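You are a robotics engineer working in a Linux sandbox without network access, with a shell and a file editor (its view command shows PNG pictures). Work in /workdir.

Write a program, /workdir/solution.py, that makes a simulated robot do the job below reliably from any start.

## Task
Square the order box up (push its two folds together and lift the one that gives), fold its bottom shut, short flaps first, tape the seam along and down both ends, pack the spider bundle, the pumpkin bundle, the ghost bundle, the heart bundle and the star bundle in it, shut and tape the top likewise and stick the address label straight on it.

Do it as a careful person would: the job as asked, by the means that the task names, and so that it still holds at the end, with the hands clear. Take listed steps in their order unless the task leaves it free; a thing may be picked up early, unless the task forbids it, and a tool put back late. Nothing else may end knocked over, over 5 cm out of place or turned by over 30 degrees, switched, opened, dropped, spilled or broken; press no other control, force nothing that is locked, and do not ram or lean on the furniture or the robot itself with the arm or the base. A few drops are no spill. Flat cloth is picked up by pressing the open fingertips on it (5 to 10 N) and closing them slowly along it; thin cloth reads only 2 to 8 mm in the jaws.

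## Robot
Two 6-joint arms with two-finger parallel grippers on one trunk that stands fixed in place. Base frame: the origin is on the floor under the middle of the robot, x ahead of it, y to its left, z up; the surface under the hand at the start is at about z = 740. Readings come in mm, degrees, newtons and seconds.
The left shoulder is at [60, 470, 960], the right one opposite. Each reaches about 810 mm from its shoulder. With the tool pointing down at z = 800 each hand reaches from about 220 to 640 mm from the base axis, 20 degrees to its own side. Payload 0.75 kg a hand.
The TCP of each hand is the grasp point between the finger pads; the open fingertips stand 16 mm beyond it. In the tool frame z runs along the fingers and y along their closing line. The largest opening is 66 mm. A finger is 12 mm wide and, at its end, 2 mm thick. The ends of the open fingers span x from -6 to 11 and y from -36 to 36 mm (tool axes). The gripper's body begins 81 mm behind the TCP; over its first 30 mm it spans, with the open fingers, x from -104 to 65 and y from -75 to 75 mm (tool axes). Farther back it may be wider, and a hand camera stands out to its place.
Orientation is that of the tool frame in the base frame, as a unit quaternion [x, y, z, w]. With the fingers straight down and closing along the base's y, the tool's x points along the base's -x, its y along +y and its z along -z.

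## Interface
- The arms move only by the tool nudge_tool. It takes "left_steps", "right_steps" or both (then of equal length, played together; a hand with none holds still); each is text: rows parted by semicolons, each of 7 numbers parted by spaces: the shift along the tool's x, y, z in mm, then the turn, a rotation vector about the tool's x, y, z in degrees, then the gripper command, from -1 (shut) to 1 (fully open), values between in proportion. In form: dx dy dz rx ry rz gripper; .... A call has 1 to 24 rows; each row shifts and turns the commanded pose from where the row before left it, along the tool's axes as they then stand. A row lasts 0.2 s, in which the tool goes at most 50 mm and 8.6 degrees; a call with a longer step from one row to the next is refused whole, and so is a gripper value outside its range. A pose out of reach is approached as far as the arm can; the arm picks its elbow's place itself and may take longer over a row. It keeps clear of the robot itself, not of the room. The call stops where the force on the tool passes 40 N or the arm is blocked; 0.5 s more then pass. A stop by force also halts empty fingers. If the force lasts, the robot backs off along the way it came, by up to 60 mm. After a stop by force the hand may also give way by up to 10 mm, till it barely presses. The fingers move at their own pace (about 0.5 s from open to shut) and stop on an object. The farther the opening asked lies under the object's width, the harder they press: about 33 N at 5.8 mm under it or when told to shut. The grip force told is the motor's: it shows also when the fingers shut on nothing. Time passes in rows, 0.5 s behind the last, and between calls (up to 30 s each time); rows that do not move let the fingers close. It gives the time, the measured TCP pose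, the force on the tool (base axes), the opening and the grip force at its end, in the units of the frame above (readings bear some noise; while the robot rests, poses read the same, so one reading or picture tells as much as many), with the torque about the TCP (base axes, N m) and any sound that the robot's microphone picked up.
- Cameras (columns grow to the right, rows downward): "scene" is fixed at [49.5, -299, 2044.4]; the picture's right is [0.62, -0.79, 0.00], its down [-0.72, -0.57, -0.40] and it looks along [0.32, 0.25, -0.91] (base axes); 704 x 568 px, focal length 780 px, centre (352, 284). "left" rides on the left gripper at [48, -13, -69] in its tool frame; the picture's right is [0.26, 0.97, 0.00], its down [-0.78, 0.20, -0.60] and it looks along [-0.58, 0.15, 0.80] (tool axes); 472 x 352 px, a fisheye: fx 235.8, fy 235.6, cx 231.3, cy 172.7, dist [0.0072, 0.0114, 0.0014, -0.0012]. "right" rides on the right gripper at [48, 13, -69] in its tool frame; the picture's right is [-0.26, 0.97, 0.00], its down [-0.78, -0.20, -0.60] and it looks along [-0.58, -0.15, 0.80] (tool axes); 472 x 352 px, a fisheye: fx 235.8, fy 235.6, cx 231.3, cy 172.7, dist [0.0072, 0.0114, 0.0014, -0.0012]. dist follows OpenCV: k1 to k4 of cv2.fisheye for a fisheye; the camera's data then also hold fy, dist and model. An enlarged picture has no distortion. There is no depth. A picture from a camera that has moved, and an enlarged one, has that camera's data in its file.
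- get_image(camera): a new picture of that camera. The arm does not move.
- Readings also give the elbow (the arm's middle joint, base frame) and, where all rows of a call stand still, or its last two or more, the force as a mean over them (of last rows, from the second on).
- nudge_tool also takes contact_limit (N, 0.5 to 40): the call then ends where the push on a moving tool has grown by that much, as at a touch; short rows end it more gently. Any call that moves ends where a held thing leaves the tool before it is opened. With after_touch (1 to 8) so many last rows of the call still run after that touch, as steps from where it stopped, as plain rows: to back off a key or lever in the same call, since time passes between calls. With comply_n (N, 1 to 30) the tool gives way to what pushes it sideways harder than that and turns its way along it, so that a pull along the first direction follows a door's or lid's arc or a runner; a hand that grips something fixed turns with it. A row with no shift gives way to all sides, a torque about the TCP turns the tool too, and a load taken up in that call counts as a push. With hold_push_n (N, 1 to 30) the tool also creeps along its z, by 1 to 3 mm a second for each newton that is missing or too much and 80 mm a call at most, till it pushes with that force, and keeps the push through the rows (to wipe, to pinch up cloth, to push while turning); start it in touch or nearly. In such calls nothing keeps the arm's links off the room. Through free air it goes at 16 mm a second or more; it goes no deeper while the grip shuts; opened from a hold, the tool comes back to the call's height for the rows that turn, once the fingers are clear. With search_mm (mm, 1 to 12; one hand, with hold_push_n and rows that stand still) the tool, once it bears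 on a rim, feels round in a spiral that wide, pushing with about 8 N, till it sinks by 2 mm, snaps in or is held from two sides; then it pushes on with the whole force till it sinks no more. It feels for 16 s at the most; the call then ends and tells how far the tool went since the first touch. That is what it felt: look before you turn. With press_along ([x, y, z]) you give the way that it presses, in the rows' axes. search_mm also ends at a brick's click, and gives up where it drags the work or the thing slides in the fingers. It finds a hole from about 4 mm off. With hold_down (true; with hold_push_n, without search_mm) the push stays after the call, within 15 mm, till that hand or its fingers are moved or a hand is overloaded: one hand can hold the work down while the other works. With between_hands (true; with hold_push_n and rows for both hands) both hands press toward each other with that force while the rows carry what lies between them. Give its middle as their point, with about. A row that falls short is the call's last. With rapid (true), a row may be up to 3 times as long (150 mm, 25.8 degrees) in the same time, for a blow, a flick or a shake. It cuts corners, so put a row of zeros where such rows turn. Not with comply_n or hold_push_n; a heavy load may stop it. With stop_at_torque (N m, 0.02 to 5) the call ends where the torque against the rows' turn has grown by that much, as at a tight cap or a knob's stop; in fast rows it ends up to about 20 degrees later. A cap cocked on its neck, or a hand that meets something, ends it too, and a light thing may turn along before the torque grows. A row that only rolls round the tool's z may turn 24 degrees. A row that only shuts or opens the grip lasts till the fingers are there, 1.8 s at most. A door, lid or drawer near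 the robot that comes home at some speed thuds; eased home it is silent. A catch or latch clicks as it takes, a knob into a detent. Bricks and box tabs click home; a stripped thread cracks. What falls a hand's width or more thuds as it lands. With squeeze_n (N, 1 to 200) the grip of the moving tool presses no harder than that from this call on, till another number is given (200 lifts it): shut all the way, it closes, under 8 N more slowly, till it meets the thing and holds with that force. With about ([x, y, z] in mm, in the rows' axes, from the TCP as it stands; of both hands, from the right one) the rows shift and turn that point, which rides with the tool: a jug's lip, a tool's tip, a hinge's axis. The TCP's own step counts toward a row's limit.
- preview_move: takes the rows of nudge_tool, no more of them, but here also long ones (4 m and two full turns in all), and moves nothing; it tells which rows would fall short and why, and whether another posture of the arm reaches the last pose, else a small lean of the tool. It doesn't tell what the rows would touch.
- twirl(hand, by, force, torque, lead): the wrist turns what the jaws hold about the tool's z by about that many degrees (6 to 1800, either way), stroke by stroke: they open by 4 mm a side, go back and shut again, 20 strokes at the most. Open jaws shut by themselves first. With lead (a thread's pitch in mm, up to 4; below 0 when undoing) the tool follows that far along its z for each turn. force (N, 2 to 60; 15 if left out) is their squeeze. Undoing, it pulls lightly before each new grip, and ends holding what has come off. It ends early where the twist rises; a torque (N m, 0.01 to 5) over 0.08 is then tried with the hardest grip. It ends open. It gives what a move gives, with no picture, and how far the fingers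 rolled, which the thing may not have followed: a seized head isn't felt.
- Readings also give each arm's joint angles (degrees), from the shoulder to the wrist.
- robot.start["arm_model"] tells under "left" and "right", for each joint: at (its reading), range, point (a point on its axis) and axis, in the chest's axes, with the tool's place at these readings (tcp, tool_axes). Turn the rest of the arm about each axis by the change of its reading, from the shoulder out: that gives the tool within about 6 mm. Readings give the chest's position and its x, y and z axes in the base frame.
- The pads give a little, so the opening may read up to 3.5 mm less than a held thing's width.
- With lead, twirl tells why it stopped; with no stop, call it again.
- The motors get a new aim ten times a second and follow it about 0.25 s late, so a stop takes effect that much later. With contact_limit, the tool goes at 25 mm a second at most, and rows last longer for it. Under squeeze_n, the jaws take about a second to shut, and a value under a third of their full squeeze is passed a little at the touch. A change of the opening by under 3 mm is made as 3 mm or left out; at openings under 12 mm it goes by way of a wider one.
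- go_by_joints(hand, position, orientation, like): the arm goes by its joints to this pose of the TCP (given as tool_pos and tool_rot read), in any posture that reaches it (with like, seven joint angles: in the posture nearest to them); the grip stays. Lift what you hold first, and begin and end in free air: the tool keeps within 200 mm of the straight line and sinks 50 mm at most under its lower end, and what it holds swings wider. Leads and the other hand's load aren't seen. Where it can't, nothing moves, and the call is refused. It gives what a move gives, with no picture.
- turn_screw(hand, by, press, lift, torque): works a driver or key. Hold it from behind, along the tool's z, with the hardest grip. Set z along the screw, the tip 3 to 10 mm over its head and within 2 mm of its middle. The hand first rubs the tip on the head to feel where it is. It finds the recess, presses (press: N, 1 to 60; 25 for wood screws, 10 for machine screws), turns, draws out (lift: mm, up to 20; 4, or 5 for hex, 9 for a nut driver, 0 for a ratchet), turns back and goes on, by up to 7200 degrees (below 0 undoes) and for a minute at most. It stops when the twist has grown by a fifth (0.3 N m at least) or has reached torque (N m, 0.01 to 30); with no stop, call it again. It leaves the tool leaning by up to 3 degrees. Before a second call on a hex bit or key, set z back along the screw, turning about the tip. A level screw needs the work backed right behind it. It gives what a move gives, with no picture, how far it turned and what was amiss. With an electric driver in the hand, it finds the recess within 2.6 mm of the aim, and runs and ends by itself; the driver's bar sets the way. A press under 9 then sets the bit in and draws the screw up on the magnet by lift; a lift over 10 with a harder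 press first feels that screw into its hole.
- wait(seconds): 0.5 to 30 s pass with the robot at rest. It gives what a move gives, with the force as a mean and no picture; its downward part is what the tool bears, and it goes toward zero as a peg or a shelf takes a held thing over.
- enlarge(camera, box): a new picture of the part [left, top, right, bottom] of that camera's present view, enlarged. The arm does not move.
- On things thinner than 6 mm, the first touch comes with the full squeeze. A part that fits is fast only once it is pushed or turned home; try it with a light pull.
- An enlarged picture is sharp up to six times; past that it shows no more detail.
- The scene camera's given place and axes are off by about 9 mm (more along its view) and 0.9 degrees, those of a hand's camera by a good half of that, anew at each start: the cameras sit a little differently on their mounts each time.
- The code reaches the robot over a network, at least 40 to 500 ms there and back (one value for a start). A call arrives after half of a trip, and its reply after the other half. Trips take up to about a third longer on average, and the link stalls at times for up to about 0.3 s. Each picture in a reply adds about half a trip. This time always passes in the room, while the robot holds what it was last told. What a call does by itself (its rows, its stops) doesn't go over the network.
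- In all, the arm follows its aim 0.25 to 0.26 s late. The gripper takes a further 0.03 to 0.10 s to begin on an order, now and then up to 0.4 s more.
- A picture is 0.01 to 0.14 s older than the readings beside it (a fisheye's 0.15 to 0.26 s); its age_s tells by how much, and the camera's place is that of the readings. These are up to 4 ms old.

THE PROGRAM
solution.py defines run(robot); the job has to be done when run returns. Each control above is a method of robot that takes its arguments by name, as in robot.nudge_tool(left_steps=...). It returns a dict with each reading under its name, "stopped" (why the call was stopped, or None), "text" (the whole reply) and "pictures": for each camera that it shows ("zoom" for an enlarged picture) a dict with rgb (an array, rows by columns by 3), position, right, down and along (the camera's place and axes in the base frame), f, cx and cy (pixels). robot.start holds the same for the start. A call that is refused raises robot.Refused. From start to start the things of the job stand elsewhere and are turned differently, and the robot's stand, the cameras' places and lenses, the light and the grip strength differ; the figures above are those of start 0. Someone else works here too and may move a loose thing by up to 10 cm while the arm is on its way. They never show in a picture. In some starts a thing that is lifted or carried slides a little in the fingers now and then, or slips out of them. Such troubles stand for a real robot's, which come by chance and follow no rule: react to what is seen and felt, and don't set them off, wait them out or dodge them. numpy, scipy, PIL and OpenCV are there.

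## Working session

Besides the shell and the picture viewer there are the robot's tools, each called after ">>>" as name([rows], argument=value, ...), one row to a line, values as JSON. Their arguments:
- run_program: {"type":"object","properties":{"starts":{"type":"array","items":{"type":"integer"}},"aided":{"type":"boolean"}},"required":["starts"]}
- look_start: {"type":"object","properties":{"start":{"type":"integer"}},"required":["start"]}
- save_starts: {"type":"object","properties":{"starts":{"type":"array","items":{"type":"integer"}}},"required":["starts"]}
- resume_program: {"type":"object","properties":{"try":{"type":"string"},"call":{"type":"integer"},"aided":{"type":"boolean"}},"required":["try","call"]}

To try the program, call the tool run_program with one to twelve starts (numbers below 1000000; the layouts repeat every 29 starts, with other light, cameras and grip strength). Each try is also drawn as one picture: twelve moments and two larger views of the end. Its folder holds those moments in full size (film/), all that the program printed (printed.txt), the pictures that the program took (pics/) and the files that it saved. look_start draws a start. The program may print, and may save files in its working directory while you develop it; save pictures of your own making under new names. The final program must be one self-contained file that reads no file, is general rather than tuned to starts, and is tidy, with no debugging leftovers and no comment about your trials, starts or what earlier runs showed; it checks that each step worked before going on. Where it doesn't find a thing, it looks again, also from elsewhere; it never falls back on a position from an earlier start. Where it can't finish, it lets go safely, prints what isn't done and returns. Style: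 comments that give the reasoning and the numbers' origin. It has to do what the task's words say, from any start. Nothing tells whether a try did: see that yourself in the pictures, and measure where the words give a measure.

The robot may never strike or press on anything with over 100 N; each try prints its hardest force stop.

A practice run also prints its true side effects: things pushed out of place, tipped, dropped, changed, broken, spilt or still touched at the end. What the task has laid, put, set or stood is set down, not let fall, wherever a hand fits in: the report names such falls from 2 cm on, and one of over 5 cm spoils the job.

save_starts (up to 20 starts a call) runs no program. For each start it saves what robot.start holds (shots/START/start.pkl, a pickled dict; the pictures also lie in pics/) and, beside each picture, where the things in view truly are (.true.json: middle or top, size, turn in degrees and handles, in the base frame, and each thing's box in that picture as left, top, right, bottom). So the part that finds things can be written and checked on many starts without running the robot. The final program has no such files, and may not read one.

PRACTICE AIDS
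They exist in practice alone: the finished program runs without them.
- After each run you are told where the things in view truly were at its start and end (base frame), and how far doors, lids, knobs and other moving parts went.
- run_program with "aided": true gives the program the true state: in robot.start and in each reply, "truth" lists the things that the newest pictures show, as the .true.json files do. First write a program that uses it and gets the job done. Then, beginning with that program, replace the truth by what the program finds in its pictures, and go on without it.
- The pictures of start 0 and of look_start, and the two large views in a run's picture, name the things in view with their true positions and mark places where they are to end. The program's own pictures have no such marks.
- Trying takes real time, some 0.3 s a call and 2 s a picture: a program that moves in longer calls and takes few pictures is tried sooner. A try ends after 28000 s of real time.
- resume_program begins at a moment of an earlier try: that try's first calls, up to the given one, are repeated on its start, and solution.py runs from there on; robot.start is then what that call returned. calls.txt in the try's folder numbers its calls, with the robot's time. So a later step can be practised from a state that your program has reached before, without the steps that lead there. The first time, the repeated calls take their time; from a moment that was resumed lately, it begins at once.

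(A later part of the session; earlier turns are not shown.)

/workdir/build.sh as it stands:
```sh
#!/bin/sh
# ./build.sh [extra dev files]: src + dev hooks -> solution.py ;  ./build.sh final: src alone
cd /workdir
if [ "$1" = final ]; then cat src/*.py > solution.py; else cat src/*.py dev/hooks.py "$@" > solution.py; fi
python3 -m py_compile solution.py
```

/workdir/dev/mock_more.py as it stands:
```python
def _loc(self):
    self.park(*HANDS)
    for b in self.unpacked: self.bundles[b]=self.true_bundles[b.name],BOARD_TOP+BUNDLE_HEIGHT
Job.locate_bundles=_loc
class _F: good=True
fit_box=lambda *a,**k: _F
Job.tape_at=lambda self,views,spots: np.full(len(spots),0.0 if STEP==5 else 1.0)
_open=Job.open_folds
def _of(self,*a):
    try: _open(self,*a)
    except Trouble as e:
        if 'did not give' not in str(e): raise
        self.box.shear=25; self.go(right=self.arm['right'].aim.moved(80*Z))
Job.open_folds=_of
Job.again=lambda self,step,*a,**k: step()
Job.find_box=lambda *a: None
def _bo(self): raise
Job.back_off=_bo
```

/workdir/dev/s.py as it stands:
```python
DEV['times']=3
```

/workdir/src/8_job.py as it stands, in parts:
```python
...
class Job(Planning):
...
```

```bash
cd /workdir; cat src/5_poses.py; cat src/6_look.py
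```

```text
# ---------------------------------------------------------------- where the hands go, in the box's own terms

class Site(NamedTuple):
    """A point of the box, with u along its long walls (to the robot's right) and e across (away from the robot)."""
    c: np.ndarray
    u: np.ndarray
    e: np.ndarray

    @staticmethod
    def of(place, z):
        return Site(np.array([*place[:2], z]), heading(place[2]), heading(place[2] + 90))

    def at(self, u, e, z):
        return self.c + u * self.u + e * self.e + z * Z

    def moved(self, shift):
        return self._replace(c=self.c + shift)


def on_flat_box(place, hand, u, e, lean, shear=0):
    """Shut fingertips on a spot of the flat box, which swings up if that stands open by some shear.
    The wrist leans toward its shoulder as far as the reach asks for."""
    radius = min(u + HALF_LONG, 2 * HALF_WIDE)
    spot = Site.of(place, TABLE).at(u - radius * (1 - cos(shear)), e, 9 + radius * sin(shear))
    back = unit(level(SHOULDER[hand] - spot))
    return Pose(spot, frame(leaning((back, lean)), x=back), 0)


OUTER_TIP = -OPEN / 2 * Y


def at_rising_fold(flat, shear, lean, push=ZERO):
    """The right hand open, with the edge of its outer fingertip in the notch between the two walls' edges, and the
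    wrist leaning outward by so much. Past square it also leans toward the robot, for the reach."""
    R = frame(leaning((flat.u, lean), (-flat.e, np.interp(shear, (96, 125), (0, 20)))), y=-flat.u)
    notch = flat.at(HALF_LONG + 2 * HALF_WIDE * cos(shear), 0, CARD + 2 * HALF_WIDE * sin(shear))
    return Pose(notch - R @ OUTER_TIP, R, OPEN, push)


def at_fold(flat, hand, out, up, push=0):
    """A fingertip at a fold of the flat box. It leans outward, so that an edge bears on the fold, which that can turn
    on: a flat pad would hold it shut."""
    if hand == 'right':
        return at_rising_fold(flat, 0, 22, -push * flat.u).moved(out * flat.u + (up - CARD) * Z)
    return Pose(flat.at(-HALF_LONG - out, 0, up), frame(leaning((-flat.u, 27.5)), y=-flat.u), 0, push * flat.u)


DIP = 15


def on_upper_flap(middle, rolled, depth, dip, slant):
    """Fingers over and under the lying tube's upper near flap, with the tube rolled by so much toward standing.
    They dip, which keeps the hand off the robot's plate and bends the flap up, and they come in at a slant."""
    roll = turn(-rolled * middle.u)
    way = turn(-dip * middle.u) @ (middle.e * cos(slant) - middle.u * sin(slant))
    spot = -(LONG_HINGE + FLAP - depth) * middle.e + (HALF_WIDE + CARD / 2 + 42 * sin(dip)) * Z
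    return Pose(middle.c + roll @ spot, roll @ frame(way, y=turn(-dip * middle.u) @ -Z))


def standing_up(middle, stand, slant, t):
    """The hand at that flap, the part t of the way from where the tube's middle lies to 40 mm over where it shall stand."""
    site = Site.of(middle + (stand - middle) * t, TABLE + (LONG_HINGE + FLAP - 1.5) * sin(90 * t) + (HALF_WIDE + CARD) * cos(90 * t) + 40)
    return on_upper_flap(site, 90 * t, 30, DIP - (DIP + 8) * t, slant)


def astride_short_flaps(top, angle, radius):
    """Fingers on both sides of each short flap, both flaps leaning toward the left by that angle."""
    way = Z * cos(angle) - top.u * sin(angle)
    return {hand: Pose(top.at(-side * (HALF_LONG + CARD / 2), 0, 0) + radius * way, frame(-way, x=-top.e))
            for hand, side in SIDE.items()}


def on_short_flap(top, hand, angle, off=0):
    """A shut fingertip on the outside of a short flap, or so far off it. The hand leans away from the other one and
    toward the robot, which keeps its rail and second camera off the long flaps. The push is the crease's: it bends
    with 16 N mm a degree, and by 35 degrees it has begun to yield."""
    inward = top.u * SIDE[hand]
    radius = np.interp(angle, (60, 110), (50, 40))
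    way, face = Z * cos(angle) + inward * sin(angle), Z * sin(angle) - inward * cos(angle)
    force = 0 if off else np.interp(angle, (30, 60, 130), (0, 4, 9))
    return Pose(top.at(-SIDE[hand] * (HALF_LONG + CARD / 2), 28, 0) + radius * way + (5 + off) * face,
                frame(leaning((-inward, np.interp(angle, (0, 40), (35, 17))), (-top.e, 18)), x=-top.e), 0, -force * face)


def between_short_flaps(top, up, gap):
    """Fingers in the gap between the short flaps: opened there, their backs hold both flaps down.
    The lean takes the rail out of the left finger's way."""
    return Pose(top.at(-1, 3, up), frame(leaning((top.u, 8)), x=-top.e), gap)


def over_long_flap(top, hand, angle, up=0, force=0, slant=32):
    """A shut finger laid from outside over a long flap's edge: the far one for the left hand, the near one for the
    right. Pressed down, its sloping back sends the flap inward, and the push goes into the table instead of tipping
    the light box. Both hands work at the left end, which is the one that the left hand reaches."""
    side, slope, over = SIDE[hand], np.interp(angle, (30, 42), (10, 15)), 22
    along = -92 if hand == 'left' else -55
    ahead = spin(2, slant) @ (-side * top.e)
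    way, under = ahead * cos(slope) - Z * sin(slope), -ahead * sin(slope) - Z * cos(slope)
    edge = top.at(along, side * (HALF_WIDE + CARD / 2 - FLAP * sin(angle)), CARD + FLAP * cos(angle) + up)
    return Pose(edge + over * way - (2 + 0.44 * over) * under, frame(way, x=side * np.cross(ahead, Z)), 0, -force * Z)


def on_long_flap(top, hand, angle, off=0, force=0):
    """A shut fingertip on the outside of that flap, or so far off it. It stays on one spot, since rubbing would drag
    the box. The hands face each other, or they would turn the box between them, and they lean apart."""
    out = SIDE[hand] * top.e
    way, face = Z * cos(angle) - out * sin(angle), Z * sin(angle) + out * cos(angle)
    R = frame(leaning((out, 36), (-top.u, 25)) if hand == 'left' else leaning((out, 21), (top.u, 6)), x=-top.u)
    return Pose(top.at(-55, 0, CARD) + (HALF_WIDE + CARD / 2) * out + 55 * way + (5 + off) * face, R, 0, -force * face)


def across_seam(top, up, force=0):
    """The open left fingers on both long flaps, leaning back so that the gun can come near."""
    return Pose(top.at(-20, 0, 8 + up), frame(leaning((-top.u, 42)), x=-Z), OPEN, -force * Z)


def beside_seam(top, up, force=0):
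    """The open left fingers on the far long flap, leaning away from the gun's way."""
    return Pose(top.at(-10, 56, 6 + up), frame(leaning((top.e, 38), (-top.u, 15)), x=-top.e), OPEN, -force * Z)


def at_handle(gun, up=0, twist=0):
    """Fingers at the gun's handle, as near to the heavy roll as they fit, and twisted by so much against it."""
    return Pose(Site.of(gun, TABLE + 5).at(32, 0, up), frame(-Z, x=heading(gun[2] + twist)))


def over_gun(gun, twist):
    """The right camera on the gun's handle and roll."""
    pose = at_handle(gun, 190, twist)
    return Pose(pose.p - 20 * pose.R[:, 0], pose.R @ spin(1, 25), 54)


# Lifted, the gun swings in the fingers until its handle lies against the hand: its pose in the tool's axes.
HANG = 47.5
HANGING = Pose(np.array([-11, 1, -47.0]), np.array([[cos(HANG), 0, sin(HANG)], [0, -1, 0], [sin(HANG), 0, -cos(HANG)]]).T)


def gun_balls(grasp):
    return np.column_stack([grasp.p + GUN_BALLS[:, :3] @ grasp.R.T, GUN_BALLS[:, 3]])


def with_roller(top, grasp, u, z, lean=8, push=(0, 0)):
    """The pose that has the roller's axis at (u, z) from the middle of the shut flaps' surface. The handle stands up
    from it and leans by so much toward the left, which is the way that the gun goes."""
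    gun = np.column_stack([top.u * sin(lean) - Z * cos(lean), top.u * cos(lean) + Z * sin(lean), -top.e])
    R = gun @ grasp.R.T
    return Pose(top.at(u, 0, 1.5 * CARD + z) - R @ (grasp.p + grasp.R @ ROLLER), R, 0, push[0] * top.u + push[1] * Z)


def laying_gun(gun, hang, twist):
    """The hand on its arc about the gun's nose, which rests on the table while the gun swings back to level."""
    reach = ROLLER[0] - 32
    return at_handle(gun, reach * sin(hang), twist).moved(reach * (1 - cos(hang)) * heading(gun[2] + twist))


def facing_end(top, hand):
    """The hand's camera on the end wall at its side."""
    out = -SIDE[hand] * top.u
    return Pose(top.c + (HALF_LONG + 70) * out + 25 * Z, frame(leaning((unit(level(SHOULDER[hand] - top.c)), 8)), x=out), OPEN)


# The box's outer corner from its middle, and the angle of the diagonal to its length.
CORNER = np.array([HALF_LONG, HALF_WIDE]) + CARD
DIAGONAL = yaw_of(CORNER)


def at_corners(site, slope=50, rolled=0, out=0, force=0):
    """Open fingers astride the far left and the near right corner: only the pads have any grip on the card.

    The box is rolled by so much about that diagonal. The hands swing about their fingertips meanwhile, so that they
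    slope down to it before the half turn and after it.
    """
    diagonal, way = heading(yaw_of(site.u) - DIAGONAL), heading(yaw_of(site.u) - 50)
    roll, slope = turn(rolled * diagonal), slope * cos(rolled)
    tips = OPEN / 2 * (sin(50) * site.u - cos(50) * site.e) - (4 + out) * way
    return {hand: Pose(site.c - side * (norm(CORNER) * diagonal - roll @ tips),
                       roll @ frame(side * way * cos(slope) - Z * sin(slope), x=Z), OPEN, side * force * diagonal)
            for hand, side in SIDE.items()}


def turning_over(old, new):
    """The way on which the box is lifted from one place, rolled over and landed at another, as (site, slope, rolled).

    The corners are taken about where it balances, 99 mm up before and 67 mm up after. It rolls where both hands have
    the most play in their joints, and so high that its flaps, which swing 173 mm wide, pass over the things.
    """
    start, high, end = np.r_[old, TABLE + 99], np.array([385, -105, -60, TABLE + 245]), np.r_[new + [0, 0, 2 * DIAGONAL], TABLE + 67]
    path = [(start + (high - start) * [t, t, t, min(1, 2 * t + 0.2)], 0) for t in np.linspace(0, 1, 9)]
    path += [(high, rolled) for rolled in range(10, 181, 10)]
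    path += [(high + (end - high) * [t, t, t, 0.8 * t * t], 180) for t in np.linspace(0, 1, 9)[1:]] + [(end, 180)]
    return [(Site.of(at[:3], at[3]), 32 if rolled < 90 else 52, rolled) for at, rolled in path]


# The hand is 169 mm broad across its two cameras and the box 150. So it goes in with its closing line along the box,
# leaning so far toward the small camera that the large one stays above the flaps. It takes a bundle leaning alike.
PACKING_LEAN, GRIP_DEPTH = 24, 13


def at_bundle(site, lean, tilt=0, depth=GRIP_DEPTH):
    """Fingers that close along u on a bundle whose top is at the site. The wrist leans toward e, and tilts toward u.
    The tips go past the site so far that the middle of what the leaning pads touch is at it."""
    R = turn(tilt * site.e) @ frame(leaning((site.e, lean)), x=site.e)
    return Pose(site.at(0, -depth / 2 * sin(lean) / cos(lean) - 2, -depth), R, OPEN)


def on_bundle(bundle, place, z, flip, lean=PACKING_LEAN, **how):
    """The same for a bundle at its place, where it gives the best hold; flip (0 or 180) turns the hand round."""
    return at_bundle(Site.of(place + [0, 0, bundle.closing + flip], z), lean, **how).moved(bundle.flat * heading(place[2] + 90))


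def in_slot(place, bundle, flip=0):
    """A bundle's lowest edge 5 mm over the box's floor, and 6 mm or more from the long wall.
    At the ends the hand tilts, for its rail to clear the short wall."""
    column, row = bundle.slot
    tilt = 21 * column * row
    middle = Site.of(place, 0).at(62 * column, row * min(35, HALF_WIDE - 6 - bundle.length / 2), 0)
    return on_bundle(bundle, np.r_[middle[:2], place[2] + 90 + 90 * row - bundle.closing - flip],
                     TABLE + 2 * CARD + 5 + BUNDLE_HEIGHT + 26 * abs(sin(tilt)), flip, tilt=tilt).but(gap=0)


def watching(target):
    """The left camera on a target, from where the hand is out of the right one's way."""
    p = np.array([330, 270, 1000.0])
    return Pose(p, frame(unit(target - p) + 0.3 * Z, x=Z), OPEN)


def by_short_flaps(top, up=0, bent=True):
    """Fingers on both short flaps, to carry the open box. The left hand leans out toward its far-off arm, and bends
    its flap that way once it has it."""
    upright = astride_short_flaps(top, 0, 48 + up)
    left = astride_short_flaps(top, 25, 48)['left'].moved(up * Z)
    return {**upright, 'left': left if bent else left.but(p=upright['left'].p - 6 * top.u)}


def pinching(label, u, up, gap=0, askew=0):
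    """Fingers over and under a label, u from its middle along its length, if it lies by so much askew in them.
    They slope by 25 degrees, which lifts the rail off what is below."""
    return Pose(label.at(u, 0, up), spin(2, -askew) @ frame(label.u * cos(25) - Z * sin(25), y=Z), gap)


def label_site(top):
    """As the leaflet shows it: along the seam and beside it. The right hand brings it from the right."""
    return Site(top.at(0, 37, 1.5 * CARD), -top.u, -top.e)


def on_label(label, u, e, up=0, force=0):
    """The shut left fingers, leaning so far that only their slick side rubs on the label."""
    return Pose(label.at(u, e, 2 + up), frame(leaning((label.u, 35)), y=label.u), 0, -force * Z)


# ---------------------------------------------------------------- keeping track of the things

CAMERAS = (*HANDS, 'scene')


class Looking(Motion):
    """Knows where the things are, and takes the hands round them. Places are (x, y, yaw)."""

    def __init__(self, robot):
        super().__init__(robot, Rig())
        self.box = Box()
        self.table_edge = self.board = self.gun = self.label = None
        self.unpacked = list(BUNDLES)
        self.bundles = {}           # where they were seen: the place, and the height of the top

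    @property
    def place(self):
        return self.rig.x[Rig.PART['box']]

    @place.setter
    def place(self, place):
        self.rig.x[Rig.PART['box']] = place

    @property
    def flat(self):
        return Site.of(self.place, TABLE)

    @property
    def top(self):
        return Site.of(self.place, self.box.middle(self.place)[2] + SHORT_HINGE)

    def things(self):
        return ROOM.plus(self.box.panels(self.place))

    def neighbours(self):
        near, board = Solids.of([PLATE, FAR_SIDE]), BOARD.plus(BUNDLE_ZONE) if self.unpacked else BOARD
        for solids, place in ((board, self.board), (GUN, self.gun), (FEEDER.plus(LABEL), self.label)):
            near = near.plus(at_place(solids, place))
        return near

    def to(self, **poses):
        """Travel there, one hand after the other. If one still stands at the other's goal, it goes first."""
        def in_the_way(hand):
            return self.clearances(hand, self.arm[hand].posture(poses[hand]), Solids.of([PLATE]))[-1] < 10

        for hand in sorted(poses, key=in_the_way):
            self.travel(hand, poses[hand], self.things())

    def park(self, *hands):
        """Out to the sides, where the arms hide least from the scene camera."""
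        for hand in hands:
            gap = OPEN if self.arm[hand].load is None else 0
            self.to(**{hand: Pose(np.array([270, 660 * SIDE[hand], 1000]), frame(-Z, y=Y), gap)})

    def look_from(self, hand, target, distance, **wishes):
        self.to(**{hand: self.vantage(hand, target, distance, self.things(), **wishes)})
        return self.view(hand)

    def glance(self, hand, target, distance, **wishes):
        """The same, with the hand out of the other one's way afterward."""
        view = self.look_from(hand, target, distance, **wishes)
        self.park(hand)
        return view

    def box_views(self, *cameras):
        return [self.view(camera, self.box.middle(self.place)) for camera in cameras]

    def look(self, *cameras, **doubts):
        """Fit the box in pictures from these cameras; tells whether it was found."""
        return fit_box(self.rig, self.box, self.box_views(*cameras), **doubts).good

    def see(self, *cameras, **doubts):
        if not self.look(*cameras, **doubts):
            raise Trouble('the box does not look as it should')

    def approach(self, poses, *cameras, **doubts):
        """Bring hands near the box and look at it from there, also with these other cameras.
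        If it has been moved meanwhile, go after it."""
        for _ in range(3):
            planned, goals = self.place, poses()
            self.to(**goals)
            self.see(*goals, *cameras, 'scene', moved=(6, 2), **doubts)
            if norm(self.place - planned) < 20:
                return
        raise Trouble('the box does not stay where it is')

    def find_box(self, shapes):
        """Look anew from all sides, and take whichever of these shapes of the box fits best."""
        self.park(*HANDS)
        views = [self.view('scene')]
        for hand in (hand for hand in HANDS if self.arm[hand].load is None):
            views.append(self.glance(hand, self.box.middle(self.place), 380))
        for moved in ((60, 15), (220, 45)):
            found = []
            for shape in shapes:
                rig, box = copy.deepcopy((self.rig, self.box))
                vars(box).update(shape)
                for view in views:
                    view.eye = rig.eye(view)
                fit = fit_box(rig, box, views, moved=moved, shear=8, flaps=8)
                if fit.good:
                    found.append((fit.share - fit.surprise / 500, rig.x, rig.covariance, box))
            if found:
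                _, self.rig.x, self.rig.covariance, self.box = max(found, key=lambda item: item[0])
                say('found', self.place, vars(self.box))
                return
        raise Trouble('the box is not to be found')

    def seek(self, name, find, least, hand, target, views=None):
        """What find makes of the views, once its score is at least that. Till then, add views from round the target."""
        if views is None:
            self.park(*HANDS)
            views = [self.view('scene')]
        shifts = [ZERO, 120 * Y, -120 * Y, 90 * X]
        while True:
            found, score = find(views)
            log('seek', name, found, '%.2f' % score)
            if score >= least:
                return found
            if not shifts:
                raise Trouble(f'the {name} is not to be found')
            with contextlib.suppress(OutOfReach):
                views = [*views, self.glance(hand, target + shifts.pop(0), 400, steep=65)]

    def seek_gun(self, views=None):
        self.gun = self.seek('tape gun', find_gun, 0.4, 'right', RIGHT_PART, views)

    def seek_label(self, views=None):
        self.label = self.seek('label', find_label, 0.5, 'right', RIGHT_PART, views)

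    def survey(self):
        """Find the things. The flat box, seen from very different postures, measures the arms' errors on the way."""
        self.place = *MIDDLE_PART[:2], -90
        self.place = self.seek('flat box', find_flat_box, 0.45, 'right', MIDDLE_PART)
        overview, sides = self.view('scene'), {}
        self.look('scene', shear=0.1, flaps=0.3, tilt=0.2)
        for hand, part in zip(HANDS, (LEFT_PART, RIGHT_PART)):
            views = [self.look_from(hand, self.box.middle(self.place), distance, wish=wish) for wish, distance in (
                ((50, 60, 90), 420), ((-40, 40, -80), 330), ((0, 90, 0), 380), ((-60, 80, 40), 330))]
            sides[hand] = self.look_from(hand, part, 400, steep=65)
            self.rig.see_fingers([*views, sides[hand]])
            for view in views:
                view.eye = self.rig.eye(view)
                fit_box(self.rig, self.box, [view], shear=0.1, flaps=0.3, tilt=0.2)
            if hand == 'left':
                self.park(hand)
        for view in (overview, *sides.values()):
            view.eye = self.rig.eye(view)
        self.table_edge = find_table_edge([overview])
        self.board = self.seek('picking board', lambda views: find_board(views, self.box.panels(self.place)), 0.25,
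                               'left', LEFT_PART, [overview, sides['left']])
        self.seek_gun([overview, sides['right']])
        self.seek_label([overview, sides['right']])

    def tape_at(self, views, spots):
        """For spots (u, z) on the tape's line round the box: by how much they are more orange than the card 45 mm to
        the side, in the view that shows it best. Tape gives 0.4 or more; a spot that no view shows gives NaN."""
        points = np.array([[self.top.at(u, e, z) for u, z in spots] for e in (-12, 12, -45, 45)])
        hues = [log_ratio(view.sample(view.pixels(points)), 0, 2) for view in views]
        lead = np.fmax.reduce([np.fmax(*hue[:2]) - np.fmax(*hue[2:]) for hue in hues])
        log('tape', (10 * lead).round())
        return lead
```

```bash
cd /workdir; cat >> dev/mock_more.py <<'EOF'
Job.see_label=lambda self: 0.0
Job.twist_felt=lambda self: self.twist
EOF
cat dev/lay.py | head -40; (timeout 560 python3 dev/mock.py 7 8 9 0 3 12 19 26 > v/m1.txt 2>&1 &  timeout 560 python3 dev/mock.py 1 2 5 11 14 20 22 25 > v/m2.txt 2>&1; wait); cat v/m1.txt v/m2.txt
```

```text
exec(open('/workdir/dev/off.py').read())
def say(*a): print(*a)
def layout(st):
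    job,T=shot(st)
    job.table_edge=find_table_edge([job.overview])
    sp=T['spider bundle'] if 'spider bundle' in T else None
    off={'spider':(0,95),'pumpkin':(-47,3),'ghost':(47,3),'heart':(-47,-92),'star':(47,-92)}
    n=next(n for n in off if n+' bundle' in T); t=T[n+' bundle']; yaw=t['yaw']
    c=np.array(t['centre'])-off[n][0]*heading(yaw)-off[n][1]*heading(yaw+90); job.board=np.array([*c[:2],yaw])
    job.bundles={n:np.array([*(c+o[0]*heading(yaw)+o[1]*heading(yaw+90))[:2],yaw]) for n,o in off.items()}
    if 'red tape gun' in T: g=T['red tape gun']; h=np.array(g['handles'][0],float); job.gun=np.array([*h[:2],yaw_of(np.array(g['centre'])-h)-10.3])
    else: job.gun=np.array([job.table_edge+100,job.board[1]-660,0])
    l=next((t for n,t in T.items() if n=='address label'),None)
    job.label=np.array([*l['centre'][:2],wrap(l['yaw']+(90 if l['size'][0]<l['size'][1] else 0),180)]) if l else find_label([job.overview])[0]
    job.T=T
    job.place=find_flat_box([job.overview])[0]
    return job
7  rows 3545 17s 4/tape_along/arms=-5 12/tape_along/arms=-5 13/lay_label/arms=-36
8  rows 3746 27s 4/hold_flaps/l/lean=4 4/tape_along/l/lean=3 4/tape_along/arms=-9 6/carry_open_box/l/lean=5 11/carry_open_box/l/lean=5 12/tape_along/l/lean=3 12/tape_along/arms=-9 13/lay_label/arms=-23
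9  rows 3743 25s 1/make_room/l/near=-7 4/tape_along/arms=-4 6/carry_open_box/l/lean=6 11/carry_open_box/l/lean=6 12/tape_along/arms=-5 13/lay_label/arms=-31
0  rows 3530 19s 4/tape_along/arms=-4 12/tape_along/arms=-3 13/lay_label/arms=-33
3  rows 3561 16s 4/tape_along/arms=-2 8/take_bundle/l/lean=3 12/tape_along/arms=-3 13/lay_label/arms=-11
12  rows 3532 14s 4/tape_along/arms=-2 12/tape_along/arms=-3 13/lay_label/arms=-32
19  rows 3556 19s 4/tape_along/arms=-4 12/tape_along/arms=-4 13/lay_label/arms=-30
26  rows 3619 22s 6/carry_open_box/l/lean=4 11/carry_open_box/l/lean=4 13/lay_label/arms=-34
1  rows 3447 21s 4/tape_along/arms=-13 9/take_bundle/l/near=-53 9/hand_over/l/near=-26 10/take_bundle/l/near=-70 10/hand_over/l/near=-42 12/tape_along/arms=-14 13/lay_label/arms=-30
13 rub_label   margin 12
2  rows 3527 25s 4/tape_along/arms=-8 12/tape_along/arms=-8 13/lay_label/arms=-24
5  rows 3553 20s 13/lay_label/arms=-25
11  rows 3511 19s 4/tape_along/arms=-9 12/tape_right_end/r/near=-8 12/tape_along/arms=-8 12/tape_left_end/r/near=-5 13/lay_label/arms=-30
14  rows 3540 12s 4/tape_along/arms=-2 6/take_bundle/l/near=-20 6/hand_over/l/near=-14 12/tape_along/arms=-2 13/lay_label/arms=-32
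20  rows 3705 24s 4/tape_along/arms=-5 6/carry_open_box/l/lean=5 11/carry_open_box/l/lean=5 12/hold_flaps/l/lean=3 12/tape_along/l/lean=5 12/tape_along/arms=-6 13/lay_label/arms=-37
22  rows 3451 22s 4/tape_along/arms=-19 12/tape_along/arms=-18 13/lay_label/r/near=-18 13/lay_label/arms=-21
25  rows 3518 20s 12/tape_along/arms=-2 13/lay_label/arms=-33
```

```bash
cd /workdir; ./build.sh dev/s.py; cp -r src src_079
```

```text
(no output)
```

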